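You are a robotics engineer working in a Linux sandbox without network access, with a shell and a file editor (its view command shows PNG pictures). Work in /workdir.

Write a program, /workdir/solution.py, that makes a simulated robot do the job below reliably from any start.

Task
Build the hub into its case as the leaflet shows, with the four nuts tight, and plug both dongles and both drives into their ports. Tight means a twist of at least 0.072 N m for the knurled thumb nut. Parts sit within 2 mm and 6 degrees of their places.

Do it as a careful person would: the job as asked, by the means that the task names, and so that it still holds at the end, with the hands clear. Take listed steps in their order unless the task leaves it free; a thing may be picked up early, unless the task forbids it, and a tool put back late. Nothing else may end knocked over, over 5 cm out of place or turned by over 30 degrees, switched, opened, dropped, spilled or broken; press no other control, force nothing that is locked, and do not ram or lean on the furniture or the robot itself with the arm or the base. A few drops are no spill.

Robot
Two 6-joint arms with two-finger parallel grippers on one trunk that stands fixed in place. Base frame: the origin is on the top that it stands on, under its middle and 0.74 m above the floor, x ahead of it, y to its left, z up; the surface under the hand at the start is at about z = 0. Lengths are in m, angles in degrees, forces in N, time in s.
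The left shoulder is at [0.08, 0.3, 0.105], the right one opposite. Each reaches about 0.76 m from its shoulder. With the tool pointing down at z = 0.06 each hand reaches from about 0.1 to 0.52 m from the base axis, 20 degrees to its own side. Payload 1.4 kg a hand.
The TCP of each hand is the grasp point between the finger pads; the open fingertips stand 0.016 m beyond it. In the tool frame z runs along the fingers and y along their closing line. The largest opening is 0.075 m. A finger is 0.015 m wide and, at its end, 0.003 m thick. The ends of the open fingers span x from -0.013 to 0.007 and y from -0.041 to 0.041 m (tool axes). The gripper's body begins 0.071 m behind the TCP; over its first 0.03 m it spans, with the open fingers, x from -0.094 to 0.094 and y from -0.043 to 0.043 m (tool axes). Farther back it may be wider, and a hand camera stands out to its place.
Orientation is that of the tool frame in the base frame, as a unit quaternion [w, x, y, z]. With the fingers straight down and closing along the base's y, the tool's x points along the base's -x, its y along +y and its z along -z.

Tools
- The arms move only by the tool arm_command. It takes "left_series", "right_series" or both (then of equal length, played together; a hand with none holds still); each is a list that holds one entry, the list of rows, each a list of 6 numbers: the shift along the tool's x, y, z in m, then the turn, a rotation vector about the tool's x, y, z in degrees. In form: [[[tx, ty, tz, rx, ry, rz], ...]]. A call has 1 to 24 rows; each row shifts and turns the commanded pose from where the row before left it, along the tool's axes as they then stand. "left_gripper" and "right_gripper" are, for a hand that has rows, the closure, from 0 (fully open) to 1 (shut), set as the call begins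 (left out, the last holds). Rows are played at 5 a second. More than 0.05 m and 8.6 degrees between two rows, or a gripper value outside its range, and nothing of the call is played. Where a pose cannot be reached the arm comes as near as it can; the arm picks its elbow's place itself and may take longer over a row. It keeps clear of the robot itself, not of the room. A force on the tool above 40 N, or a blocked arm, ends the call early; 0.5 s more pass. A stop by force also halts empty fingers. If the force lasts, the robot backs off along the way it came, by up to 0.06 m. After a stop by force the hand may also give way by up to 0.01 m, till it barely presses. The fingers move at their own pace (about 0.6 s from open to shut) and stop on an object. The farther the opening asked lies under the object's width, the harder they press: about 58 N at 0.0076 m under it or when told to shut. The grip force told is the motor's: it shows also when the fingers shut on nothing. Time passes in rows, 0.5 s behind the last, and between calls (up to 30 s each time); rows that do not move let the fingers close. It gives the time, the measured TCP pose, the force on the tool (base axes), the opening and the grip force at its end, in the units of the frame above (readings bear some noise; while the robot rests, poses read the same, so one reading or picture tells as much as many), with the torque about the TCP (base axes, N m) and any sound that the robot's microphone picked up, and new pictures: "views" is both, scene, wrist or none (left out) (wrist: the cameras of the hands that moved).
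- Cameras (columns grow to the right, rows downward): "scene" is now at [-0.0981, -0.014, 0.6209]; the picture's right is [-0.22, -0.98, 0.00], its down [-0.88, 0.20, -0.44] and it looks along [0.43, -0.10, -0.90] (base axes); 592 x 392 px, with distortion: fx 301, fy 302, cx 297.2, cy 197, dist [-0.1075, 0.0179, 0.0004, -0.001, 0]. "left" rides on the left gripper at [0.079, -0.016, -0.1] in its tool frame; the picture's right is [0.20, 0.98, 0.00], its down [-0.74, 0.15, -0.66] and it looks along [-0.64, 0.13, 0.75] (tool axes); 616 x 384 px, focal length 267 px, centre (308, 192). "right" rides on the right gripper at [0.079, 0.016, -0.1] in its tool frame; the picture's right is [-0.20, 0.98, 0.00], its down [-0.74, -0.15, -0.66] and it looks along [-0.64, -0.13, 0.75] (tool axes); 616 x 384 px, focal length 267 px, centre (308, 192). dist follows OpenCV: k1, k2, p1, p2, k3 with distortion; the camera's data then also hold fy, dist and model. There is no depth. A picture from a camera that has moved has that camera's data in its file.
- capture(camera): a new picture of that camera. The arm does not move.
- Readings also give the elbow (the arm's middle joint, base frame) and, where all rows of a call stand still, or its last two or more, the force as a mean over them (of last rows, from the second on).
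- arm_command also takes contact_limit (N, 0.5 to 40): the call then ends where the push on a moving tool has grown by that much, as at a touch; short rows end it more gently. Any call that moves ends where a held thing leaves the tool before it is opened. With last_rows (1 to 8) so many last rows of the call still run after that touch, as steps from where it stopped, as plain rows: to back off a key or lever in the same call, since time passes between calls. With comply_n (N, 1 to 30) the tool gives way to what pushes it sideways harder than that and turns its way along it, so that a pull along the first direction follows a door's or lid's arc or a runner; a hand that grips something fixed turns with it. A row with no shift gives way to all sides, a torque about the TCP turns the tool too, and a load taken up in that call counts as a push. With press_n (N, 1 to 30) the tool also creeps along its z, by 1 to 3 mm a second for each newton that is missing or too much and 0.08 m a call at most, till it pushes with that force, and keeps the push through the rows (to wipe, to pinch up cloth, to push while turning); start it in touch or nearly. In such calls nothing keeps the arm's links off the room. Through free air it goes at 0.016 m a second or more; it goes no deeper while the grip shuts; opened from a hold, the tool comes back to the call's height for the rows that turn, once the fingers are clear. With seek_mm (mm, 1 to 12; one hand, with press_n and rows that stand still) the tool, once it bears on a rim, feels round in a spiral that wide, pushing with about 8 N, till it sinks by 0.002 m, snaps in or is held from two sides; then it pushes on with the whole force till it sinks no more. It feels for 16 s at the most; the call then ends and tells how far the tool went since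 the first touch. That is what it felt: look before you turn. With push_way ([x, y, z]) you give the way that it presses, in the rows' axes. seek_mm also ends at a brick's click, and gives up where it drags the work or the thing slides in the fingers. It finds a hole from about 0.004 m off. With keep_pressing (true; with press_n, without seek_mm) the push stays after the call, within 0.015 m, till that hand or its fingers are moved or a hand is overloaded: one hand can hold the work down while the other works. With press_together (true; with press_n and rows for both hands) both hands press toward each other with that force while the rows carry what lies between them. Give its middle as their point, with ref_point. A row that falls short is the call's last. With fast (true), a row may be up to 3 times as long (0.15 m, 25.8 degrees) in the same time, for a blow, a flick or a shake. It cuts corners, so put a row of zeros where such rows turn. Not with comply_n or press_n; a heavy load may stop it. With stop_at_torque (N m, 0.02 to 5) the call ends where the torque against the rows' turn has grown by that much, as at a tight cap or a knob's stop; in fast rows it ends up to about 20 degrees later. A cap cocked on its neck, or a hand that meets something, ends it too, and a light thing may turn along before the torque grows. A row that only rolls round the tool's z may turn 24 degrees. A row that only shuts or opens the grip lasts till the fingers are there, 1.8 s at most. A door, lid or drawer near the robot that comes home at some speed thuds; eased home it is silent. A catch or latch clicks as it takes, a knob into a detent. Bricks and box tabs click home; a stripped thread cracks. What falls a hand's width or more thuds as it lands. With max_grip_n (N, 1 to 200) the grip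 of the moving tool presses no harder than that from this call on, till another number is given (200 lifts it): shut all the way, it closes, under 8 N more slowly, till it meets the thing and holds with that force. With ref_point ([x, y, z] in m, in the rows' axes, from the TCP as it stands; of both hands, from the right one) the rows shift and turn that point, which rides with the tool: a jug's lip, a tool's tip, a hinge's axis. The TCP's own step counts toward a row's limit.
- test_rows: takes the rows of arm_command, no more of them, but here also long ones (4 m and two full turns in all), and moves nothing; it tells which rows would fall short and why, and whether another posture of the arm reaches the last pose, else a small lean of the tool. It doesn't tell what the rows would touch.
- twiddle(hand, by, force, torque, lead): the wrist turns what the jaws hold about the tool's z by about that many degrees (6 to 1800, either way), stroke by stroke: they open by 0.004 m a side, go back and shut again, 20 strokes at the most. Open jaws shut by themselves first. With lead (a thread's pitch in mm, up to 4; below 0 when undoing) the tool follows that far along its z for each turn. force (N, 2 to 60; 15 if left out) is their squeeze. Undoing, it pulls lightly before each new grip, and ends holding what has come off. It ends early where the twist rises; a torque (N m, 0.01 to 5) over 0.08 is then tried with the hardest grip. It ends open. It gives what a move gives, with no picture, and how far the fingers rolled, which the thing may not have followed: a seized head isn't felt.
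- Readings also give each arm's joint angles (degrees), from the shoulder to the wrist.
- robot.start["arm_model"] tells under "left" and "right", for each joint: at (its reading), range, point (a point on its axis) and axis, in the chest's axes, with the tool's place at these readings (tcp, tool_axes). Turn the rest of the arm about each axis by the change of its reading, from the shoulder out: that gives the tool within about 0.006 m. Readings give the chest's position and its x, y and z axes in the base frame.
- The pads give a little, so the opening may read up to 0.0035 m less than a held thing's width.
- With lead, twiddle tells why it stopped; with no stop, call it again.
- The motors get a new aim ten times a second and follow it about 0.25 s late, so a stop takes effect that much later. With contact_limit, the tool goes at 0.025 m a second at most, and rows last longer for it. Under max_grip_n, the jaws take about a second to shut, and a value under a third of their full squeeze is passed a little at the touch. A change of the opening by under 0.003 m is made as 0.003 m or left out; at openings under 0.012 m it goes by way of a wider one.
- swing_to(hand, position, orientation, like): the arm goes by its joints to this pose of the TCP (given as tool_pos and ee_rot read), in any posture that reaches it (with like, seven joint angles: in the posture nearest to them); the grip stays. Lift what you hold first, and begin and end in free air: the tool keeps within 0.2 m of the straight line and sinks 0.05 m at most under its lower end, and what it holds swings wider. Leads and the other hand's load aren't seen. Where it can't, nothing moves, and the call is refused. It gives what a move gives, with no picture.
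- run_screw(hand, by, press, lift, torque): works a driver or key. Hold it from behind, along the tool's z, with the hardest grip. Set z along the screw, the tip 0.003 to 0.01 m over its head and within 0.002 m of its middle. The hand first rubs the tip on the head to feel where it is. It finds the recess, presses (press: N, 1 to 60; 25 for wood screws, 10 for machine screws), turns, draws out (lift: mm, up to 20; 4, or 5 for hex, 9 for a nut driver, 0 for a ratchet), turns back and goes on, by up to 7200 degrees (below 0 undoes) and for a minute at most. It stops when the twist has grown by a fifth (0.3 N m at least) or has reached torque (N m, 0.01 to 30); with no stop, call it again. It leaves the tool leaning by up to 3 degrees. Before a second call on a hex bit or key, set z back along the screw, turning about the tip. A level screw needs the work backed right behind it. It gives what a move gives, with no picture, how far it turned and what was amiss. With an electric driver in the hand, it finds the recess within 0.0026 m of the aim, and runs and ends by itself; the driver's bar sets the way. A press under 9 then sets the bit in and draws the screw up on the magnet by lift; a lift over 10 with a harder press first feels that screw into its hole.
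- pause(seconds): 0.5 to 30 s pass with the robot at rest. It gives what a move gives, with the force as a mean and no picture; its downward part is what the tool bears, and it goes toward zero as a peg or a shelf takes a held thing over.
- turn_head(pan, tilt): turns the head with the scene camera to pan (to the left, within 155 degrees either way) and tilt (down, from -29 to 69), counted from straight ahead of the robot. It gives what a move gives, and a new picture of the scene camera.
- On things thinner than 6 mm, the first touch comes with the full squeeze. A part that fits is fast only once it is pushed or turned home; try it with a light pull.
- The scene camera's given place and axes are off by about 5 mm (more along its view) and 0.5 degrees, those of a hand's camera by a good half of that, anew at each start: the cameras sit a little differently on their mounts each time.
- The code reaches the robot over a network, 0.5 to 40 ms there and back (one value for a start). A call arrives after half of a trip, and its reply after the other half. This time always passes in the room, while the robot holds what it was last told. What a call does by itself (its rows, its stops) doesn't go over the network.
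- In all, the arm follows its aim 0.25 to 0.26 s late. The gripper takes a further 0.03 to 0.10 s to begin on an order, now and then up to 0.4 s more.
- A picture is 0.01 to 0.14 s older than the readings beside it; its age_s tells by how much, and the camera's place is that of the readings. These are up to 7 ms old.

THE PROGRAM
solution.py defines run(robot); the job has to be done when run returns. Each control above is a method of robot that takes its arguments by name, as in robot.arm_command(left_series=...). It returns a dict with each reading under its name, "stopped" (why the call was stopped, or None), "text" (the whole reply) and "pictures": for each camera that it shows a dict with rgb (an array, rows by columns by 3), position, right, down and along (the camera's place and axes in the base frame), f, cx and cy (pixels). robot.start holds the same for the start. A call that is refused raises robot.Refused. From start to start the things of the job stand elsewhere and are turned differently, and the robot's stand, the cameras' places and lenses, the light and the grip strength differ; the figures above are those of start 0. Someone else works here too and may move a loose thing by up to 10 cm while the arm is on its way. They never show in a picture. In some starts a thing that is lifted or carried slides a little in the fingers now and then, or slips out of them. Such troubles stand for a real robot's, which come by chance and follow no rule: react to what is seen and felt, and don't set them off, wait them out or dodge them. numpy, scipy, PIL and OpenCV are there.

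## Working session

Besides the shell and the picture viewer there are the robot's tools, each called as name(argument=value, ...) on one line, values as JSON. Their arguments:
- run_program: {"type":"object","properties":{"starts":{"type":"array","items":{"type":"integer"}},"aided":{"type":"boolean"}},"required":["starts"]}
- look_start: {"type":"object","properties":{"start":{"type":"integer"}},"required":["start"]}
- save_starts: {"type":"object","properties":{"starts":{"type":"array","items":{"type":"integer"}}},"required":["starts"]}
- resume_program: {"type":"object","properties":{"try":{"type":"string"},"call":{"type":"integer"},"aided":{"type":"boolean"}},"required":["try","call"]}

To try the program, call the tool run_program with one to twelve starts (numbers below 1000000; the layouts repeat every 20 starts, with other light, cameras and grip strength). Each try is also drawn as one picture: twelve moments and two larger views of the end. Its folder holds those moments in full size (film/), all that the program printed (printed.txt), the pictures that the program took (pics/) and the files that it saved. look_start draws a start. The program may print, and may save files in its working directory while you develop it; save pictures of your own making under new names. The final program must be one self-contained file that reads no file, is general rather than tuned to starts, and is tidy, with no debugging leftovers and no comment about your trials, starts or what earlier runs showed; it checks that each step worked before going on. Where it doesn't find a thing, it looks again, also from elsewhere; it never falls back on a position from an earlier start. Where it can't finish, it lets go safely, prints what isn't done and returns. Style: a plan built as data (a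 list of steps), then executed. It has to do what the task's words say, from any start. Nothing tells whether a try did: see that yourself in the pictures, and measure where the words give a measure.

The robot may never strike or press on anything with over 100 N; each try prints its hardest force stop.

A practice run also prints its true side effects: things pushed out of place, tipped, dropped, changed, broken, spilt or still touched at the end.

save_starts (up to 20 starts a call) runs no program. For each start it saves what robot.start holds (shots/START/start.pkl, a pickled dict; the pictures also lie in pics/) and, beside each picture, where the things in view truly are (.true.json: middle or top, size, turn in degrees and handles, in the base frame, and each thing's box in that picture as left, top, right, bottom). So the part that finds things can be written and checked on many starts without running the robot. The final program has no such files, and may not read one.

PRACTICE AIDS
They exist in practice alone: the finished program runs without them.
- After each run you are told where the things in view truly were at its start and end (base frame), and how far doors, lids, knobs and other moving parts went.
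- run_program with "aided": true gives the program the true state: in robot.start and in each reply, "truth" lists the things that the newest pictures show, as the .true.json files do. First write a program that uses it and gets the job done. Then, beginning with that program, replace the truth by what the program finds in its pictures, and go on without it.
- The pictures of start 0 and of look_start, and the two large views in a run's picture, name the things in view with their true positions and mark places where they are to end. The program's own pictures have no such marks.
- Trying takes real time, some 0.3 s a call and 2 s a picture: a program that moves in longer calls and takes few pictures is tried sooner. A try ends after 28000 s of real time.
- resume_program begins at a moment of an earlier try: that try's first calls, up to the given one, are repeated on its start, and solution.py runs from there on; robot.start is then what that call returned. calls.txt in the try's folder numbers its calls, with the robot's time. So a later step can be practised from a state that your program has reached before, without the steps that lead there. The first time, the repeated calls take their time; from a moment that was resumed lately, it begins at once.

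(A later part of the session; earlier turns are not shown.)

```bash
cd /workdir && cat src/30_view.py src/40_arm.py
```

```text
# ---------------------------------------------------------------- pictures


def tone(rgb):
    """Log brightness and two log colour ratios: their differences do not depend on the light."""
    logs = np.log(np.asarray(rgb, np.float32) + 12)
    return np.stack([logs.mean(-1), logs[..., 0] - logs[..., 1], logs[..., 2] - logs[..., 1]], -1)


GAMMA = 2.0
TONE_TRUST = 1 / np.array([0.3, 0.12, 0.12]) ** 2


class Outline:
    """Points on the visible edges of bodies, each with the change of tone expected across it."""

    def __init__(self, owner, points, along, contrast, side):
        self.owner, self.points, self.along, self.contrast, self.side = owner, points, along, contrast, side

    def pick(self, keep):
        return Outline(*(field[keep] for field in (self.owner, self.points, self.along, self.contrast, self.side)))


class View:
    """One picture, with the camera's pose in the world and (for a hand camera) on its tool."""

    def __init__(self, picture, pose=None, mount=None):
        self.rgb = np.asarray(picture['rgb'], np.float32)
        self.size = np.array(self.rgb.shape[1::-1])
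        self.focal = np.array([picture['f'], picture.get('fy', picture['f'])])
        self.centre = np.array([picture['cx'], picture['cy']]) - 0.5
        if np.any(picture.get('dist', 0)):
            lens = np.array([[self.focal[0], 0, self.centre[0]], [0, self.focal[1], self.centre[1]], [0, 0, 1]])
            self.rgb = cv2.undistort(self.rgb, lens, np.array(picture['dist'], float))
        axes = Rotation.from_matrix(np.c_[picture['right'], picture['down'], picture['along']]).as_matrix()
        self.given = frame(axes, 1000 * np.array(picture['position']))
        self.pose = self.given if pose is None else pose
        self.mount, self.placed, self.bodies = mount, False, []

    def relative(self, body):
        return inv(self.mount if body.held else self.pose) @ body.pose

    def pixels(self, points):
        return points[..., :2] / np.maximum(points[..., 2:], 1e-3) * self.focal + self.centre

    def rays(self, pixels):
        return np.concatenate([(pixels - self.centre) / self.focal, np.ones(pixels.shape[:-1] + (1,))], -1)

    def on_level(self, pixels, height):
        """Where the pixels' rays meet a level plane."""
        rays = self.rays(pixels) @ self.pose[:3, :3].T
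        return self.pose[:3, 3] + rays * (height - self.pose[2, 3]) / np.minimum(rays[..., 2:], -1e-6)

    def inside(self, pixels, margin=0):
        return np.all((pixels >= margin) & (pixels <= self.size - 1 - margin), axis=-1)

    def sample(self, pixels, image=None):
        pixels = pixels.astype(np.float32)
        image = self.rgb if image is None else image
        return cv2.remap(image, pixels[..., 0], pixels[..., 1], cv2.INTER_LINEAR, borderMode=cv2.BORDER_REPLICATE)

    def cast(self, bodies, pixels):
        """Depth, colour and index of the body that the model shows at each pixel."""
        depth, colour, owner = np.full(len(pixels), np.inf), np.zeros((len(pixels), 3)), np.full(len(pixels), -1)
        rays, (u, v) = self.rays(pixels), pixels.T.copy()
        for index, body in enumerate(bodies):
            pose = self.relative(body)
            origin = inv(pose)[:3, 3]
            for solid in body.solids:
                corners = apply(pose, solid.points)
                if corners[:, 2].max() < 1:
                    continue
                near = np.arange(len(pixels))
                if corners[:, 2].min() > 1:
                    spots = self.pixels(corners)
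                    (left, top), (right, bottom) = spots.min(0), spots.max(0)
                    near = np.flatnonzero((u >= left) & (u <= right) & (v >= top) & (v <= bottom))
                if len(near):
                    found, paint = solid.cast(origin, rays[near] @ pose[:3, :3])
                    nearer = found < depth[near]
                    near = near[nearer]
                    depth[near], colour[near], owner[near] = found[nearer], paint[nearer], index
        return depth, colour, owner

    def outline(self, bodies, wanted, spacing=3.0, gap=2.0):
        """The edges of the `wanted` bodies that should show clearly, given all `bodies`."""
        parts = []
        for index, body in enumerate(bodies):
            if body not in wanted:
                continue
            pose = self.relative(body)
            origin = inv(pose)[:3, 3]
            ends = []
            for solid in body.solids:
                if solid.sharp:
                    front = (solid.planes[:, :3] @ origin + solid.planes[:, 3] > 0)[solid.sides]
                    ends.append(solid.ends[(front[:, 0] != front[:, 1]) | (front.all(1) & solid.painted)])
            if not ends:
                continue
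            ends = np.concatenate(ends)
            along = ends[:, 1] - ends[:, 0]
            cuts = np.ceil(np.linalg.norm(along, axis=1) / 12).astype(int)
            edge = np.repeat(np.arange(len(ends)), cuts)
            along = along[edge] / cuts[edge, None]
            first = ends[edge, 0] + along * (np.arange(len(edge)) - (np.cumsum(cuts) - cuts)[edge])[:, None]
            a, b = apply(pose, first), apply(pose, first + along)
            length = np.linalg.norm(self.pixels(a) - self.pixels(b), axis=1)
            length *= (np.minimum(a[:, 2], b[:, 2]) > 15) & self.inside(self.pixels((a + b) / 2), -40)
            total = np.cumsum(length)
            marks = np.arange(spacing / 2, total[-1], spacing)
            edge = np.searchsorted(total, marks)
            points = first[edge] + along[edge] * (1 - (total[edge] - marks) / length[edge])[:, None]
            parts.append((np.full(len(edge), index), points, unit(along[edge])))
        if not parts:
            parts = [(np.zeros(0, int), np.zeros((0, 3)), np.zeros((0, 3)))]
        owner, points, along = (np.concatenate(field) for field in zip(*parts))
        line = Outline(owner, points, along, np.zeros((len(owner), 3)), np.ones(len(owner)))
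        spots, normals, placed = self.place(bodies, line)
        offsets = np.array([-gap, -0.3, 0.3, gap])
        probes = spots[:, None] + offsets[:, None] * normals[:, None]
        depth, colour, _ = self.cast(bodies, probes.reshape(-1, 2))
        depth, colour = depth.reshape(-1, 4) - placed[:, 2:], colour.reshape(-1, 4, 3)
        line.contrast = tone(colour[:, 2]) - tone(colour[:, 1])
        line.side = np.where(np.abs(depth[:, 1]) < np.abs(depth[:, 2]), 1.0, -1.0)
        seen = (depth[:, 1:3].min(1) > -1.5) & (np.abs(depth[:, 1:3]).min(1) < 2.5) & np.isfinite(depth).all(1)
        clean = np.all((colour[:, 0] == colour[:, 1]) & (colour[:, 2] == colour[:, 3]), axis=1)
        return line.pick(seen & clean & (line.contrast ** 2 @ TONE_TRUST > 1.35) & self.inside(spots, 3))

    def place(self, bodies, line):
        """Where the outline's points fall in the picture, the normals there, and the points in camera axes."""
        poses = np.array([self.relative(body) for body in bodies])[line.owner]
        points = np.einsum('nij,nj->ni', poses[:, :3, :3], line.points) + poses[:, :3, 3]
        spots = self.pixels(points)
        tangent = unit(self.pixels(points + 0.1 * np.einsum('nij,nj->ni', poses[:, :3, :3], line.along)) - spots)
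        return spots, tangent[:, ::-1] * (1, -1), points

    def edges(self, spots, normals, contrast, reach):
        """How far along each normal the expected edge lies, and how clear it is (0 to 1)."""
        if not len(spots):
            return np.zeros(0), np.zeros(0)
        steps = np.arange(-reach - 3, reach + 3.01, 0.5)
        probes = spots[:, None] + steps[:, None] * normals[:, None]
        aside = (normals[:, ::-1] * (0.7, -0.7))[:, None]
        profile = (self.sample(probes - aside) + self.sample(probes + aside)) / 2
        tones = tone(profile)
        change = tones[:, 8:-4] - tones[:, 4:-8]
        match = np.einsum('nsk,nk->ns', change, contrast * TONE_TRUST) / (contrast ** 2 @ TONE_TRUST)[:, None]
        peak = np.zeros(match.shape, bool)
        peak[:, 1:-1] = (match[:, 1:-1] >= match[:, :-2]) & (match[:, 1:-1] > match[:, 2:])
        merit = np.clip(match, 0, 0.6) * peak * np.exp(-0.5 * (steps[6:-6] / reach) ** 2)
        best, rows = merit.argmax(1), np.arange(len(spots))
        window = np.maximum(profile[rows[:, None], best[:, None] + np.arange(2, 11)], 0) ** GAMMA
        slope = np.einsum('nsk,nk->ns', np.diff(window, axis=1), window[:, -2] - window[:, 1])
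        slope = np.maximum(slope - 0.2 * slope.max(1, keepdims=True), 0) + 1e-9
        offset = steps[best + 6] + slope @ np.arange(-1.75, 2, 0.5) / slope.sum(1)
        clear = np.clip(match[rows, best] * peak[rows, best] / 0.3 - 0.4, 0, 1)
        return offset, clear * self.inside(spots + offset[:, None] * normals, 2)

    def agreement(self, spots, normals, contrast, blur):
        """How well the picture shows the expected edges at spots (trials by points), up to 1 for each."""
        tones = tone(cv2.GaussianBlur(self.rgb, (0, 0), blur))
        change = self.sample(spots + 1.7 * blur * normals, tones) - self.sample(spots - 1.7 * blur * normals, tones)
        match = np.einsum('tnk,nk->tn', change, contrast * TONE_TRUST) / (contrast ** 2 @ TONE_TRUST)
        return np.clip(match / 0.6, -0.3, 1) * self.inside(spots, 2)


class Fit:
    """Moves the view or bodies until the outlines of the `wanted` bodies lie on the edges in the picture.

    `free` maps each thing that may move to how far it may be off: six deviations along and about its own
    axes, or several mixtures of these as columns. `values` holds the moves found, in units of these deviations.
    """

    def __init__(self, view, bodies, wanted, free, reaches=(3, 2, 1.5), search=(), spacing=3.0, gap=1.5):
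        self.view, self.bodies, self.wanted, self.gap = view, bodies, wanted, gap
        self.poses = {thing: thing.pose for thing in free}
        self.roots = [spread if np.ndim(spread) == 2 else np.diag(spread)[:, np.flatnonzero(spread)] for spread in free.values()]
        self.values = np.zeros(sum(root.shape[1] for root in self.roots))
        if search:
            self.search(search)
        for reach in reaches:
            self.refine(reach, spacing)

    def put(self, values):
        first = 0
        for (thing, pose), root in zip(self.poses.items(), self.roots):
            thing.pose = pose @ twist(root @ values[first:first + root.shape[1]])
            first += root.shape[1]

    def undo(self):
        self.put(0 * self.values)

    def linearise(self, spacing):
        """The outline, its spots and normals in the picture, and how the spots move with the values."""
        line = self.view.outline(self.bodies, self.wanted, spacing, self.gap)
        spots, normals, _ = self.view.place(self.bodies, line)
        slopes = np.zeros((len(self.values),) + spots.shape)
        for k, nudge in enumerate(0.01 * np.eye(len(self.values))):
            self.put(self.values + nudge)
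            slopes[k] = (self.view.place(self.bodies, line)[0] - spots) / 0.01
        self.put(self.values)
        return line, spots, normals, slopes

    def search(self, blurs, trials=3000):
        """Tries many values, ever closer round the best ones, on ever sharper pictures."""
        line, spots, normals, slopes = self.linearise(2.0)
        if not len(spots):
            return
        some = slice(None, None, len(spots) // 150 + 1)
        spots, normals, contrast, slopes = spots[some], normals[some], line.contrast[some], slopes[:, some]
        effect, ways = np.linalg.eigh(np.einsum('ank,bnk->ab', slopes, slopes) / len(spots))
        dice, best, stride = np.random.default_rng(0), np.zeros((1, len(effect))), np.full(len(effect), 1.3)
        for blur in blurs:
            tried = best[dice.integers(len(best), size=trials)] + (dice.normal(size=(trials, len(effect))) * stride) @ ways.T
            tried = np.vstack([best, tried])
            score = self.view.agreement(spots + np.tensordot(tried, slopes, 1), normals, contrast, blur).mean(1)
            best = tried[np.argsort(0.004 * (tried ** 2).sum(1) - score)[:12]]
            stride = np.minimum(0.5, 0.6 * blur / np.sqrt(np.abs(effect) + 1e-9))
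        self.values = best[0]
        self.put(self.values)

    def refine(self, reach, spacing):
        line, spots, normals, slopes = self.linearise(spacing)
        offset, clear = self.view.edges(spots, normals, line.contrast, reach)
        slopes = np.einsum('ank,nk->na', slopes, normals)
        step = np.zeros(len(self.values))
        for scale in np.geomspace(reach, max(reach / 4, 0.45), 6):
            weight = clear / (1 + ((offset - slopes @ step) / scale) ** 2) ** 2 / 0.5 ** 2 * spacing / 3
            information = (slopes.T * weight) @ slopes + np.eye(len(step))
            step = np.linalg.solve(information, (slopes.T * weight) @ offset - self.values)
        self.values, self.covariance = self.values + step, np.linalg.inv(information)
        self.put(self.values)
        self.owner, self.good = line.owner, (np.abs(offset - slopes @ step) < 0.8) & (clear > 0.3)
        self.share = self.good.sum() / (len(self.good) + 3)
        self.holds = self.share >= min(0.4, 0.2 + 20 / (len(self.good) + 3))


# ---------------------------------------------------------------- the arms

FINGER = np.array([[5.51, -0.05, 14.74], [5.84, 2.75, 15.34], [-5.05, 0, 14.92], [-4, 2, 13.5], [7.37, 0.04, 0.27],
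                   [6.07, 7.63, -12.47], [-27.69, 0.68, -9.97], [-23.23, 1.76, -9.16], [-17.54, 0, 1.23],
                   [7.09, 2.94, -48.03], [6.24, 23.02, -49.59], [-62.79, 2.95, -49.22], [-62, 10, -50]])
TIP = np.array([0, 0, 15.2])        # the point between the fingertips
OPEN = 75.0
LEEWAY = 1.5                        # kept from the joints' limits
FINGERS = {s: [Solid(FINGER[:9] * (1, s, 1), BLACK), Solid(FINGER[[4, 5, 6, 7, 9, 10, 11, 12]] * (1, s, 1), BLACK),
               box((-60, 9), (-12 * s, 28 * s), (-80, -46), BLACK, sharp=False)] for s in SIGNS}
FINGER_POINTS = np.vstack([FINGERS[1][0].dotted(2), FINGERS[1][1].dotted(5)])
PALM_POINTS = np.vstack([triple(*grid(np.linspace(-94, 94, 20), np.linspace(-43, 43, 10), -71)),
                         triple(*grid((-94, 104), np.linspace(-43, 43, 6), (-85, -100, -125))),
                         [(x, y, z) for x, y in ring(60, count=12) for z in (-130, -165, -200)]])
BULGES = np.array([(-30, 0, -80, 147), (60, 0, -100, 109), (-60, 0, 20, 147)])     # points on the hand, and the room they need


def fingers(width):
    return [Body(FINGERS[s], shift(y=s * width / 2), held=True) for s in SIGNS]


def hand_points(width):
    """Points on the hand in the tool frame, to check where it has room."""
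    finger = FINGER_POINTS + (0, width / 2, 0)
    return np.vstack([finger, finger * (1, -1, 1), PALM_POINTS])


def attitude(yaw, tilt):
    """The tool's turn with level jaws: its camera looks along `yaw`, and its fingers lean that way by `tilt`."""
    return spin(z=yaw) @ spin(y=180 - np.asarray(tilt))


class Chain:
    """An arm's six joints as the robot describes them, in its base frame."""

    def __init__(self, start, side):
        model, chest = start['arm_model'][side], np.array(start['chest position'])
        self.real = np.flatnonzero(np.any(model['axis'], axis=1))
        self.at, self.range, points, axes = (np.array(model[key], float)[self.real] for key in ('at', 'range', 'point', 'axis'))
        self.points, self.axes = 1000 * (points + chest), unit(axes)
        self.tool = frame(Rotation.from_matrix(np.transpose(model['tool_axes'])).as_matrix(), 1000 * (model['tcp'] + chest))
        self.wrist = self.points[5] + self.axes[5] * ((self.points[4] - self.points[5]) @ self.axes[5])
        self.screws = np.zeros((6, 4, 4))
        self.screws[:, :3, :3] = np.cross(np.eye(3), self.axes[:, None])
        self.screws[:, :3, 3] = np.cross(self.points, self.axes)

    def joint(self, index, change):
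        change, screw = np.radians(change)[..., None, None], self.screws[index]
        return np.eye(4) + np.sin(change) * screw + (1 - np.cos(change)) * (screw @ screw)

    def links(self, joints):
        return list(itertools.accumulate((self.joint(k, joints[..., k] - self.at[k]) for k in range(6)), np.matmul))

    def pose(self, joints):
        return self.links(joints)[5] @ self.tool

    def solve(self, poses):
        """The joint angles for tool poses, elbow up. Beyond its reach the elbow's angle runs out of range."""
        (foot, shoulder, elbow, cuff), (upright, across, _, _, side, roll) = self.points[:4], self.axes
        moved = poses @ inv(self.tool)
        swing = angle_about(upright, self.wrist - foot, apply(moved, self.wrist) - foot)
        moved = self.joint(0, -swing) @ moved
        pointing = moved[..., :3, :3] @ roll
        way = np.sign(across @ np.cross(side, roll))
        wave = way * np.degrees(np.arcsin(np.clip(pointing @ across, -1, 1)) - np.arcsin(roll @ across))
        waved = self.joint(4, wave)[..., :3, :3]
        pitch = angle_about(across, waved @ roll, pointing)
        pitched = self.joint(3, pitch)[..., :3, :3]
        rolled = angle_about(roll, side, np.swapaxes(pitched @ waved, -1, -2) @ moved[..., :3, :3] @ side)
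        span = apply(moved, self.wrist) - pitched @ (self.wrist - cuff) - shoulder
        upper, fore = elbow - shoulder, cuff - elbow
        cosine = ((span ** 2).sum(-1) - upper @ upper - fore @ fore) / (2 * np.sqrt((upper @ upper) * (fore @ fore)))
        bend = np.degrees(np.arccos(np.clip(cosine, -1, 1))) - angle_about(across, upper, fore)
        lift = angle_about(across, upper + self.joint(2, bend)[..., :3, :3] @ fore, span)
        return self.at + np.stack([swing, lift, bend - 100 * np.maximum(cosine - 1, 0), pitch - lift - bend, wave, rolled], -1)

    def torques(self, joints, force):
        """The torques (N m) on the joints from the arm's own weight, and from a force on the fingertips."""
        links = self.links(joints)
        points = np.array([apply(link, point) for link, point in zip(links, self.points)])
        axes = np.array([link[:3, :3] @ axis for link, axis in zip(links, self.axes)])
        centres = np.vstack([(points[:4] + points[1:5]) / 2, points[5], apply(links[5] @ self.tool, (10, 0, -95))])
        carried = np.triu(np.tile((0, 1.5, 1.0, 0.47, 0.4, 0.75), (6, 1)))
        levers = np.array([carried @ centres - carried.sum(1)[:, None] * points, apply(links[5] @ self.tool, TIP) - points])
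        return (np.cross(levers, np.array([-9.81 * UP, force])[:, None]) * axes).sum(-1) / 1000


class Arm:
    """An arm whose true pose is kept from its readings and from errors that are learnt from its pictures."""

    # The errors: pose of the foot, joint offsets, sag for each N m, pose of the tool, and passing joint errors.
    FOOT, OFFSET, SAG, TOOL, PASSING = slice(0, 6), slice(6, 12), slice(12, 18), slice(18, 24), slice(24, 30)
    USUAL = np.r_[0, 0, 0, 0, -0.8, 0, np.zeros(6), 0, 0.05, 0, 0.45, 0.6, 0, np.zeros(12)]
    SPREAD = np.r_[12, 12, 6, 0.6, 0.6, 1, 1, 1.2, 1, 3, 2.5, 4, 0, 0.05, 0.08, 0.15, 0.2, 0,
                   0.7, 0.7, 0.7, 0.2, 0.2, 0.2, 0.06, 0.03, 0.03, 0.05, 0.05, 0.05]
    PLAY = np.array([0.12, 0, 0, 0, 0.05, 0.04])
    GIVE = np.degrees(1 / np.array([80, 80, 80, 10, 10, 10]))   # of each joint's motor, for each N m
    PICTURE_NOISE = np.diag([0.15, 0.15, 0.15, 0.05, 0.05, 0.05]) ** 2

    def __init__(self, robot, side, base):
        self.robot, self.side, self.base = robot, side, base
        self.sign = 1 if side == 'left' else -1
        self.chain = Chain(robot.start, side)
        self.errors, self.doubt = self.USUAL.copy(), np.diag(self.SPREAD ** 2)
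        self.joints, self.slack, self.load, self.parked, self.heard = self.chain.at, np.zeros(6), None, False, ''
        self.mate = None
        self.take(robot.start)
        self.restart()
        self.mount = inv(self.read) @ View(robot.start['pictures'][side]).given

    def take(self, reply):
        w, x, y, z = reply[f'{self.side}_ee_rot']
        self.read = frame(Rotation.from_quat([x, y, z, w]).as_matrix(), 1000 * np.array(reply[f'{self.side}_tool_pos']))
        self.width, self.squeeze = 1000 * reply[f'{self.side}_grip_width'], reply[f'{self.side}_finger_force']
        self.force, self.torque = (self.base[:3, :3] @ reply[f'{self.side}_wrist_{name}'] for name in ('force', 'torque'))
        joints = self.chain.solve(self.read)
        change, self.joints = joints - self.joints, joints
        self.slack = np.clip(self.slack - change, -self.PLAY, self.PLAY)
        kept = np.ones(len(self.errors))
        kept[self.PASSING] = np.exp(-np.abs(change) / 0.5)
        self.errors = self.errors * kept
        self.doubt = self.doubt * np.outer(kept, kept) + np.diag((1 - kept ** 2) * self.SPREAD ** 2)
        return reply

    def torques(self, joints):
        return self.chain.torques(joints, -self.push @ self.base[:3, :3])

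    def misreading(self, joints, errors):
        """The true pose is the first of these poses, times the read one, times the second."""
        bent = joints + self.slack + errors[..., self.OFFSET] + errors[..., self.PASSING] + errors[..., self.SAG] * self.torques(joints).sum(0)
        foot = frame(pos=self.chain.points[0])
        return (self.base @ foot @ twist(errors[..., self.FOOT]) @ inv(foot),
                inv(self.chain.pose(joints)) @ self.chain.pose(bent) @ twist(errors[..., self.TOOL]))

    @property
    def pose(self):
        before, after = self.misreading(self.joints, self.errors)
        return before @ self.read @ after

    @property
    def foot(self):
        return apply(self.base, self.chain.points[0])

    def command_for(self, pose):
        """What to ask of the robot so that the tool comes to this pose and exerts its `push` there."""
        joints = self.joints_for(pose)
        for _ in range(2):
            before, after = self.misreading(joints, self.errors)
            reading = inv(before) @ pose @ inv(after)
            joints = self.chain.solve(reading)
        return self.chain.pose(joints - self.GIVE * self.torques(joints)[1])

    def joints_for(self, poses):
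        before, _ = self.misreading(self.joints, self.errors)
        bent = self.errors[self.OFFSET] + self.errors[self.SAG] * self.torques(self.joints).sum(0)
        return self.chain.solve(inv(before) @ poses @ inv(twist(self.errors[self.TOOL]))) - bent

    def between(self, goal, shares):
        """Poses on the way to the goal: the fingertips go round the arm's foot, and the hand turns as the joints would turn it."""
        ends = np.array([self.pose, goal])
        first, last = self.joints_for(ends)
        turned = self.chain.pose(first + np.outer(shares, last - first))
        fixes = twist_of(inv(self.base @ turned[[0, -1]]) @ ends)
        turned = self.base @ turned @ twist(fixes[0] + np.outer(shares, fixes[1] - fixes[0]))
        tips = apply(ends, TIP) - self.foot
        first, last = np.c_[heading(tips), np.linalg.norm(tips[:, :2], axis=1), tips[:, 2]]
        angles, radii, heights = (first + np.outer(shares, last - first)).T
        return frame(turned[:, :3, :3], self.foot + (spin(z=angles) @ shift(radii, 0, heights))[:, :3, 3]) @ frame(pos=-TIP)

    def eased(self, poses):
        """The poses, rolled back and leant outward about the fingertips as far as the arm needs to reach them."""
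        rolls, tips = self.joints_for(poses)[:, 5], apply(poses, TIP)
        excess = rolls - np.clip(rolls, *(self.chain.range[5] + (3, -3)))
        poses = poses @ spin(z=-excess * (self.chain.axes[5] @ self.chain.tool[:3, 2]))
        step = frame(turn(1.5 * unit(np.cross(tips - self.foot, UP))), tips) @ frame(pos=-tips)
        for _ in range(40):
            short = self.leeway(poses)[:, 2:4].min(1) < LEEWAY
            if not short.any():
                break
            poses[short] = step[short] @ poses[short]
        return poses

    def leeway(self, poses):
        """How far each joint stays from its limits at these poses and, last, the hand from its own shoulder and the other one."""
        joints = self.joints_for(poses)
        limits = np.minimum(joints - self.chain.range[:, 0] - (0, 0, 12, 0, 8, 2), self.chain.range[:, 1] - joints - (0, 0, 15, 0, 8, 2))
        away = apply(poses, BULGES[:, :3]) - self.foot
        away[..., 2] = np.maximum(away[..., 2] - 36, 0)
        apart = (apply(poses, np.outer((0, -130, -260), UP)) - self.mate.foot)[..., :2]
        return np.c_[limits, (np.linalg.norm(away, axis=-1) - BULGES[:, 3]).min(-1) / 2, (np.linalg.norm(apart, axis=-1).min(-1) - 125) / 10]

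    def camera_spread(self):
        """How far the camera may be off (the root of its covariance), and how the errors go with that."""
        before, after = self.misreading(self.joints, self.errors + 0.01 * np.eye(len(self.errors)))
        slopes = twist_of(inv(self.pose @ self.mount) @ before @ self.read @ after @ self.mount) / 0.01
        spread = np.linalg.cholesky(slopes.T @ self.doubt @ slopes + self.PICTURE_NOISE)
        return spread, self.doubt @ slopes @ np.linalg.inv(spread).T

    def learn(self, fit):
        """Takes in a fit in which this arm's view was the first free thing."""
        gain = self.camera_spread()[1]
        self.errors = self.errors + gain @ fit.values[:6]
        self.doubt = self.doubt - gain @ (np.eye(6) - fit.covariance[:6, :6]) @ gain.T

    def unsettle(self, distance, strained=False):
        """Allows for the board having slid that far, and for the arm being bent by a push."""
        self.doubt[self.FOOT, self.FOOT] += np.diag([distance, distance, 0, 0, 0, distance / 5]) ** 2
        self.doubt[self.PASSING, self.PASSING] += strained * np.diag([0.15, 0.15, 0.15, 0.4, 0.4, 0.4]) ** 2

    def capture(self):
        return View(self.robot.capture(camera=self.side)['pictures'][self.side], self.pose @ self.mount, self.mount)

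    def find_mount(self):
        """Finds where the camera sits on the hand from the outlines of the fingers at three openings."""
        backdrop = Body([box((-900, 100), (-900, 900), (60, 61), TABLE, sharp=False)])
        spread = (2, 2, 4, 0.2, 0.2, 0.2)
        for width, reaches in ((OPEN, (14, 9, 5, 3, 2)), (12, (4, 3, 2)), (40, (3, 2))):
            self.grip(width)
            view, pair = self.capture(), [Body(finger.solids, finger.pose) for finger in fingers(self.width)]
            view.pose = self.mount
            fit = Fit(view, pair + [backdrop], pair, {view: spread}, reaches, gap=2)
            self.mount, spread = view.pose, fit.roots[0] @ np.linalg.cholesky(fit.covariance)

    def play(self, rows, width=None):
        request = {f'{self.side}_series': [(np.array(rows) * (0.001, 0.001, 0.001, 1, 1, 1)).tolist()]}
        if width is not None:
            request[f'{self.side}_gripper'] = float(np.clip(1 - width / OPEN, 0, 1))
        reply = self.take(self.robot.arm_command(**request))
        self.heard += str(reply.get('heard', ''))
        for row in rows:
            self.command = self.command @ twist(row)
        cut_short = reply['stopped'] or any('reach' in key or 'would meet' in key for key in reply)
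        if cut_short:
            self.restart()
            self.mate.take(reply)
            if np.linalg.norm(self.mate.force) < 6:
                self.mate.restart()
        if self.has_lost_load:
            raise Trouble(f'the {self.load.kind.name} has slipped out of the fingers')
        if cut_short:
            raise Trouble(f'the {self.side} arm did not get through')

    @property
    def has_lost_load(self):
        return self.load is not None and self.squeeze < 4

    def restart(self):
        """Counts further moves from where the hand is."""
        self.command, self.trim, self.push = self.read, np.zeros(3), np.zeros(3)

    def follow(self, poses, pace=25.0, width=None):
        """Moves through the poses, by `pace` in a row at most and in the steps of 0.1 mm that the robot takes."""
        rows, command = [], self.command
        for pose in poses:
            wanted = self.command_for(frame(pos=self.trim) @ pose)
            change = twist_of(inv(command) @ wanted)
            for left in range(int(max(np.linalg.norm(change[:3]) / pace, np.linalg.norm(change[3:]) / 8)) + 1, 0, -1):
                rows.append(np.round(twist_of(inv(command) @ wanted) / left, 1))
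                command = command @ twist(rows[-1])
        for first in range(0, len(rows), 24):
            self.play(rows[first:first + 24], width)

    def miss(self, goal):
        """How far the fingertips are from where the goal puts them."""
        return apply(goal, TIP) - apply(self.pose, TIP)

    def approach(self, goal, back, across=0.45, tries=4):
        """Comes to the goal from `back` till it ends in line with it: coming the same way, the joints lag the same."""
        way = unit(back)
        for gain in (0.9, 0.7, 0.5, 0.5, 0.5)[:tries]:
            self.follow([frame(pos=back) @ goal] * 2 + [goal] * 2, pace=2.5)
            miss = self.miss(goal)
            along = miss @ way
            if np.linalg.norm(miss - along * way) < across and abs(along) < 2:
                return
            self.trim = self.trim + gain * (miss - np.clip(along, -0.8, 0.8) * way)

    def settle(self, goal, within=0.7):
        """Goes to a pose nearby and shakes the friction out of the joints, so that the hand does not jump later."""
        for _ in range(3):
            self.follow([goal, *shift(z=[2.6, -2.2, 1.8, -1.4, 1, -0.6, 0.3, 0]) @ goal], pace=5)
            miss = self.miss(goal)
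            self.trim = self.trim + 0.8 * miss
            if np.linalg.norm(miss) < within:
                return

    def press(self, goal, force):
        """Makes for the goal, and pushes with the force (N, world axes) besides."""
        self.push = force
        self.follow([goal] * 2, pace=2.5)

    def relax(self):
        self.press(self.pose, np.zeros(3))

    def grip(self, width):
        self.play([np.zeros(6)], width)
```

```bash
cd /workdir && cat src/50_bench.py src/60_moves.py
```

```text
# ---------------------------------------------------------------- the bench


class Terrain:
    """The height of what stands on the bench, on a 1 mm grid, with everything widened by a margin."""

    CORNER, SIZE = np.array([-450, -650]), np.array([800, 1300])

    def __init__(self, bodies, margin):
        self.heights = np.zeros(self.SIZE[::-1], np.float32)
        pieces = [apply(body.pose, solid.points) for body in bodies for solid in body.solids]
        for points in sorted(pieces, key=lambda points: points[:, 2].max()):
            outline = cv2.convexHull(np.round(8 * (points[:, :2] - self.CORNER)).astype(np.int32))
            cv2.fillConvexPoly(self.heights, outline, points[:, 2].max(), shift=3)
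            cv2.polylines(self.heights, [outline], True, points[:, 2].max(), round(2 * margin), shift=3)
        leaflet = 1.37 * (np.arange(self.SIZE[0]) + self.CORNER[0] - BOARD[0] - 15 + margin)
        np.maximum(self.heights, leaflet.astype(np.float32), out=self.heights)

    def room(self, poses, points):
        """For each pose, how high the lowest of the points stays above what is under it."""
        if len(poses) > 200:
            return np.concatenate([self.room(some, points) for some in np.array_split(poses, len(poses) // 100)])
        placed = apply(poses, points)
        cells = np.clip(placed[..., :2] - self.CORNER + 0.5, 0, self.SIZE - 1).astype(int)
        return (placed[..., 2] - self.heights[cells[..., 1], cells[..., 0]]).min(-1)


def ground_at(point):
    return np.where(np.all(np.abs(point[..., :2]) < BOARD, axis=-1), MAT, 0.0)


class Bench:
    """What is known of the board, the parts and the arms; it looks, and moves the arms through free air."""

    def __init__(self, robot):
        self.robot = robot
        self.table = Body([box((-2000, 2000), (-2000, 2000), (-9, 0), TABLE, sharp=False)])
        self.board, self.case = make_board(), make_case()
        self.loose = [Part(kind, pose) for kind, pose in STANDS]
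        self.attempted, self.failed = None, []      # the tool's latest goal, and those at which something went wrong
        self.dice = np.random.default_rng(1)
        base = self.find_base(robot.start['pictures']['scene'])
        self.arms = [Arm(robot, side, base) for side in ('left', 'right')]
        self.arms[1].mate, self.arms[0].mate = self.arms
        self.plates = Body([box((15, 106), (195 * b, 410 * b), (0, 4), BLACK, sharp=False) for b in SIGNS], base)

    def find_base(self, picture):
        """Where the robot stands in the world frame, from the green mat in the scene camera's picture."""
        view = View(picture)
        tones = tone(cv2.GaussianBlur(view.rgb, (0, 0), 1))
        count, labels, stats, _ = cv2.connectedComponentsWithStats(np.uint8((tones[..., 1] < -0.15) & (tones[..., 2] < -0.05)))
        if count < 2:
            raise Trouble('the board is not in view')
        pixels = np.argwhere(labels == 1 + stats[1:, cv2.CC_STAT_AREA].argmax())[:, ::-1]
        middle, sides, angle = cv2.minAreaRect(view.on_level(pixels, MAT)[:, :2].astype(np.float32))
        board = shift(*middle) @ spin(z=(angle + 45) % 90 - 45)
        view.pose = inv(board) @ view.given
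        fit = Fit(view, [self.table, self.board, self.case], [self.board, self.case], {view: (5, 5, 8, 0.4, 0.4, 1)}, (6, 4, 3, 2), gap=1)
        if fit.share < 0.25:
            raise Trouble('the board is not in view')
        base = view.pose @ inv(view.given)
        level = spin(z=heading(base[:3, 0]))
        return frame(level[:3, :3], -apply(level, inv(base)[:3, 3]) * (1, 1, 0))

    def bodies(self, arm):
        return [self.table, self.plates, self.board, self.case] + self.loose + fingers(arm.width) + [arm.load] * bool(arm.load)

    def terrain(self, margin, without=None, mast=58):
        """The kit, the robot's mast, and room for whatever lies on the table further out."""
        mast = Body([prism(ring(mast, count=12), 0, 900, BLACK)], self.arms[0].base)
        aside = Body([box((-200, 300), (b * near, b * 700), (0, height), TABLE) for b in SIGNS for near, height in ((295, 65), (460, 145))])
        board = Body([box(*np.outer(BOARD - inset, SIGNS), (0, top), WOOD) for inset, top in ((0, 8), (1.5, 9.5))] + self.board.solids[1:])
        return Terrain([self.plates, board, self.case, mast, aside] + [part for part in self.loose if part is not without], margin)

    def look(self, arm, strained=False):
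        """Takes a picture with the hand's camera, and corrects by it where the case is and, unless it is strained, the arm."""
        view = arm.capture()
        view.bodies = self.bodies(arm)
        marks = [self.board, self.case] + [part for part in self.loose if part.kind not in (NUT, LONG, HUB)]
        for slid in (1.5 * strained, 6, 25):
            before = arm.doubt.copy()
            arm.unsettle(slid, strained)
            spread = arm.camera_spread()[0]
            sharp = np.linalg.norm(spread.T * (1, 1, 1, 3, 3, 3)) < 2.5
            self.case.pose = CASE
            fit = Fit(view, view.bodies, marks, {view: spread, self.case: (0.4, 0.4, 0, 0, 0, 0.7)}, search=() if sharp else (4, 2, 1))
            view.placed = fit.share > 0.4
            if view.placed and not strained:
                arm.learn(fit)
                break
            arm.doubt = before
            if view.placed:
                break
            fit.undo()
            if len(fit.good) < 250:
                break
        return view

    def travel(self, arm, goal, width=None):
        """Takes the hand up, over all that is in its way, and down to the goal. The other hand makes way."""
        if not arm.mate.parked:
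            self.park(arm.mate)
        arm.parked, self.attempted = False, goal
        self.fly(arm, goal, width)

    def park(self, arm):
        self.fly(arm, frame(pos=arm.foot * (1, 1, 0)) @ spin(z=40 * arm.sign) @ shift(250, 0, 190) @ attitude(0, 25))
        arm.parked = True

    def route(self, arm, goal, points):
        """Poses that lead over all that is in the way; if the mast is, they swing out from it."""
        terrain = self.terrain(8, mast=46)
        count = int(max(np.linalg.norm(arm.miss(goal)) / 20, np.abs(arm.joints_for(goal) - arm.joints).max() / 6)) + 2
        for detour in (0, 3, 6):
            swing = np.pad(np.full(count, 20.0 * detour), detour, 'linear_ramp')
            poses = shift(x=swing) @ arm.between(goal, np.pad(np.linspace(0, 1, count), detour, 'edge'))
            for _ in range(2):
                heights = apply(poses, TIP)[:, 2]
                wanted = heights + np.maximum(0, 8 - terrain.room(poses, points))
                wanted = np.max([wanted, np.r_[wanted[1:], 0], np.r_[0, wanted[:-1]]], 0)
                wanted = np.minimum(np.maximum.accumulate(wanted), np.maximum.accumulate(wanted[::-1])[::-1])
                if wanted.max() > 250:
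                    break
                poses = arm.eased(shift(z=wanted - heights) @ poses)
            else:
                return [poses[0], *poses, poses[-1], goal]
        raise Trouble('there is no way for the hand')

    def fly(self, arm, goal, width=None):
        points = hand_points(max(arm.width, width or 0))
        if arm.load:
            points = np.vstack([points, apply(arm.load.pose, arm.load.kind.points)])
        poses = np.array(self.route(arm, goal, points))
        try:
            arm.follow(poses, width=width)
        except Trouble:
            if not arm.has_lost_load:
                arm.follow(poses[np.linalg.norm(arm.miss(poses), axis=1).argmin()::-1][1:5])
            raise
        off = twist_of(inv(arm.read) @ arm.command)
        if np.linalg.norm(off[:3]) > 5 or np.linalg.norm(off[3:]) > 1.2:
            arm.restart()

    def viewpoints(self, arm, spots, lowest):
        """Poses over the bench that the arm can take, how well each shows each of the spots, and from what direction."""
        low, high = np.maximum(spots[:, :2].min(0) - 120, (-230, -300)), np.minimum(spots[:, :2].max(0) + 120, (170, 300))
        x, y, z, yaw, tilt, roll = self.dice.uniform((*low, lowest, -180, -40, -20), (*high, 135, 180, 30, 20), (4000, 6)).T
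        poses = shift(x, y, z) @ attitude(yaw, tilt) @ spin(x=roll) @ frame(pos=-TIP)
        poses = poses[arm.leeway(poses).min(1) > 6]
        poses = poses[self.terrain(25).room(poses, hand_points(0)[::5]) > 25]
        cameras = poses @ arm.mount
        seen, lines = apply(inv(cameras), spots), unit(cameras[:, None, :3, 3] - spots)
        across, down = np.moveaxis(seen[..., :2] / np.maximum(seen[..., 2:], 1), -1, 0)
        free = (np.abs(across) < 1.05) & (np.abs(down) < 0.65) & (np.abs(across) > 0.8 * down + 0.25)
        nearness = np.interp(np.linalg.norm(seen, axis=-1), (110, 240, 380), (1.4, 0.7, 0))
        return poses, free * np.clip((lines[..., 2] - 0.45) / 0.3, 0, 1) * nearness, lines

    def tour(self, spots, interest, count, lowest=35):
        """Views from one place after another, each of which shows much of the spots, and from a new side."""
        options = {arm: self.viewpoints(arm, spots, lowest) for arm in self.arms}
        for _ in range(count):
            gains = {arm: worth @ interest * (0.6 if arm.parked else 1) for arm, (_, worth, _) in options.items()}
            arm = max(gains, key=lambda arm: gains[arm].max(initial=-1))
            pose, shown, line = (field[gains[arm].argmax()].copy() for field in options[arm])
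            for _, worth, lines in options.values():
                worth *= 1 - np.minimum(shown / 0.6, 1) * (0.75 + 0.24 * np.exp(4 * ((lines * line).sum(-1) - 1)))
            with contextlib.suppress(Trouble):
                self.travel(arm, pose, width=0)
                yield self.look(arm)

    def get_bearings(self, arm):
        """Learns the arm's errors from the board's middle, seen from several sides."""
        arm.find_mount()
        poses, worth, _ = self.viewpoints(arm, triple(*grid(np.linspace(-60, 60, 4), np.linspace(-140, 140, 7), 20)), 105)
        worth, joints, placed = worth.mean(1), arm.joints_for(poses), 0
        for _ in range(7):
            best = worth.argmax()
            self.travel(arm, poses[best], width=0)
            placed += self.look(arm).placed
            if placed == 4:
                return
            worth *= np.clip(np.linalg.norm((joints - joints[best]) / (40, 60, 60, 40, 40, 120), axis=1), 0, 1)
        raise Trouble(f'the {arm.side} hand does not find the board')


# ---------------------------------------------------------------- choosing grasps

TILTS = np.array([-38, -30, -20, -10, -5, 0, 2.5, 5, 10, 15, 20, 25, 30, 34, 38])
YAWS = np.arange(0, 360, 15)
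GAP = 4.0                   # between an open finger and the part
STEADY = 22                 # a round part rights itself from this many degrees
# How far off its middle, how far askew and how much higher up a part may be taken, as a rule and where it lies in a corner.
PROPER = (0, -2, 2, -3.5, 3.5), (0,), (0,)
CRAMPED = (0, -2, 2, -3.5, 3.5, -5, 5, -9, 9), (0, -10, 10, -20, 20, -32, 32, -45, 45), (0, 1.6)


def is_upright(part):
    return lean_of(part.pose) < 20


def lowest(poses, points):
    return apply(poses, points)[..., 2].min(-1)


def rested(kind, poses):
    """The poses into which parts of this kind would settle from these, and by how many degrees they turn for that."""
    axes = poses[:, :3, 2] * np.where(kind.flips & (poses[:, 2:3, 2] < 0), -1, 1)
    leans = np.degrees(np.arccos(np.clip(axes[:, 2], -1, 1)))
    nearest = np.abs(leans[:, None] - kind.rests).argmin(1)
    yaws = heading(axes) + 90 if kind.is_round else heading(poses[:, :3, 0])
    places = shift(*poses[:, :2, 3].T, ground_at(poses[:, :3, 3]) + kind.heights[nearest])
    return places @ spin(z=yaws) @ spin(x=kind.rests[nearest]), np.abs(leans - kind.rests[nearest])


def at_rest(kind, pose):
    return Part(kind, rested(kind, pose[None])[0][0])


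def tumbles(poses):
    """How often a resting part has to be tipped over till it stands upright."""
    return np.ceil((lean_of(poses) - 20) / 90)


def pinches(part, skews):
    """For each width that level jaws can close on, the yaws of the tool at which they do."""
    if part.kind.is_round and abs(part.pose[2, 2]) > 0.9:
        return [(part.kind.widths[0], YAWS)]
    return [(width, heading(part.pose[:3, axis]) + np.add(*grid((-90, 90), skews)))
            for axis, width in part.kind.widths.items() if abs(part.pose[2, axis]) < 0.2]


def grasps(part, yaws, tilts, offsets=0.0, raises=0.0):
    """The tool's poses for pinching the part, that far off its middle and that much above the proper depth."""
    middle, (sine, cosine) = part.pose[:3, 3], (np.sin(np.radians(tilts)), np.cos(np.radians(tilts)))
    depth = min(part.kind.depth if is_upright(part) else 4.5, middle[2] - ground_at(middle) - 0.9) - raises
    tools = (frame(pos=middle) @ spin(z=yaws) @ shift(x=offsets) @ attitude(0, tilts)
             @ shift(-3 * sine, 0, (depth - 2.5 * np.abs(sine)) / cosine - TIP[2]))
    return shift(z=np.maximum(0, ground_at(middle) + 0.6 - lowest(tools, FINGER))) @ tools


def tilt_of(tools):
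    return np.degrees(np.arctan2(-tools[..., 2, 0], -tools[..., 2, 2]))


class Move:
    """One way of taking a part: the arm, the tool's pose on the part, the part's width there, and where the part goes."""

    def __init__(self, arm, part, grasp, width, goal, merit):
        self.arm, self.part, self.grasp, self.width, self.goal, self.merit = arm, part, grasp, width, goal, merit


def best_of(moves):
    return max((move for move in moves if move and np.isfinite(move.merit)), key=lambda move: move.merit, default=None)


class Planner:
    """Rates the ways in which the arms can move one part, or could if it lay elsewhere."""

    def __init__(self, bench, part):
        self.arms, self.failed = bench.arms, bench.failed
        self.terrains = [bench.terrain(margin, without=part) for margin in (0.5, 2, 5)]

    def rate(self, arm, tools, width, back=6 * UP, care=1.0):
        """How good the tool's poses are for the joints and the fingers; minus infinity where they won't do.

        An arm is the stiffer and the more exact the less it reaches out; `care` tells how much that counts.
        """
        leeway = np.minimum(arm.leeway(tools), arm.leeway(frame(pos=back) @ tools)).min(1)
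        reach = np.linalg.norm(tools[:, :2, 3] - arm.foot[:2], axis=1)
        merits = np.where(leeway > LEEWAY, 0.1 * np.minimum(leeway, 12) - care * (reach / 300) ** 2, -np.inf)
        merits -= 0.002 * np.abs(arm.joints_for(tools)[:, 5])
        for failed in self.failed:
            merits -= 5 * np.exp(-np.linalg.norm((tools - failed)[:, :3] / (0.7, 0.7, 0.7, 40), axis=(1, 2)) ** 2)
        points, fits = np.vstack([hand_points(width + 2 * GAP), hand_points(width + 1)[:2 * len(FINGER_POINTS)]]), np.isfinite(merits)
        for terrain, loss in zip(self.terrains, (np.inf, 4, 1.5)):
            fits[fits] = terrain.room(tools[fits], points) > 0.3
            merits[~fits] -= loss
        return merits

    def picks(self, part, choices=PROPER):
        """For each arm and width, the grasps that it can take the part with, and their merits."""
        offsets, skews, raises = choices
        for arm, (width, yaws) in itertools.product(self.arms, pinches(part, skews)):
            yaws, tilts, aside, higher = grid(yaws, TILTS, offsets, raises)
            tools = grasps(part, yaws, tilts, aside, higher)
            across = apply(inv(tools) @ part.pose, part.kind.points)
            merits = self.rate(arm, tools, width) - 0.8 * np.abs(aside) - 3 * higher - np.ptp(across[..., 1], axis=1) + width
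            merits[(across[..., 0].min(1) > 0) | (across[..., 0].max(1) < 0)] = -np.inf
            sight = np.linspace(TIP, arm.mount[:3, 3], 30)[2:]
            merits -= 3 * (self.terrains[0].room(tools, sight) < 0)
            keep = np.isfinite(merits)
            if keep.any():
                yield arm, width, inv(part.pose) @ tools[keep], merits[keep]

    def to_seat(self, part, seat, back, liking):
        """The best move straight to the seat, which the part enters from `back`. `liking` rates the tool's poses there."""
        moves, seats = [], seat @ spin(z=YAWS if part.kind.is_round else [0])
        for arm, width, holds, merits in self.picks(part) if is_upright(part) else []:
            pick, way = grid(range(len(holds)), range(len(seats)))
            tools = seats[way] @ holds[pick]
            merits = merits[pick] + liking(arm, tools)
            # Of the grasps that put the tool in the same pose at the seat, only the best one is worth rating.
            order = np.argsort(-merits)
            some = order[np.unique(np.round(tools[order].reshape(-1, 16), 2) + 0.0, axis=0, return_index=True)[1]]
            merits = merits[some] + self.rate(arm, shift(z=1.2) @ tools[some], width, back, care=2.5)
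            k = some[merits.argmax()]
            moves.append(Move(arm, part, holds[pick[k]], width, seats[way[k]], merits.max()))
        return best_of(moves)

    def to_ground(self, part, spot, picks=None):
        """For each arm and each way its hand may face, the move to the spot that leaves the part most nearly upright."""
        moves, kind = [], part.kind
        for arm, width, holds, merits in picks or self.picks(part):
            turned = attitude(0, TILTS)[:, None] @ inv(holds)
            settled, turns = rested(kind, turned.reshape(-1, 4, 4))
            losses = 20 * tumbles(settled) + np.where(turns > (STEADY if kind.is_round else 6), np.inf, 0.15 * turns)
            merits = merits - losses.reshape(len(TILTS), -1) - 0.02 * np.abs(TILTS[:, None] - 10)
            holds, turned, merits = holds[merits.argmax(1)], turned[np.arange(len(TILTS)), merits.argmax(1)], merits.max(1)
            turned[:, :3, 3] = 0
            under = np.minimum(lowest(turned, kind.points), lowest(turned @ holds, FINGER_POINTS) - 0.5)
            for yaw in YAWS[::2]:
                goals = frame(pos=spot) @ spin(z=yaw) @ shift(z=-under) @ turned
                rated = np.where(self.terrains[2].room(goals, kind.points) > -1, merits + self.rate(arm, goals @ holds, width), -np.inf)
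                moves.append(Move(arm, part, holds[rated.argmax()], width, goals[rated.argmax()], rated.max()))
        return sorted((move for move in moves if np.isfinite(move.merit)), key=lambda move: -move.merit)

    def stopover(self, part, spots, *seating):
        """A move to one of the spots, from which the part can go on to its seat or be tipped nearer to upright."""
        for spot in spots:
            moves = self.to_ground(part, spot)[:12 if part.kind.is_round else None]
            for move in moves:
                laid = at_rest(part.kind, move.goal)
                if is_upright(laid):
                    further = self.to_seat(laid, *seating)
                else:
                    further = best_of(other for other in self.to_ground(laid, spot)
                                      if tumbles(at_rest(part.kind, other.goal).pose) < tumbles(laid.pose))
                move.merit += further.merit if further else -np.inf
                if further and part.kind.is_round and is_upright(laid):
                    return move
            if best_of(moves):
                return best_of(moves)
        return None
```

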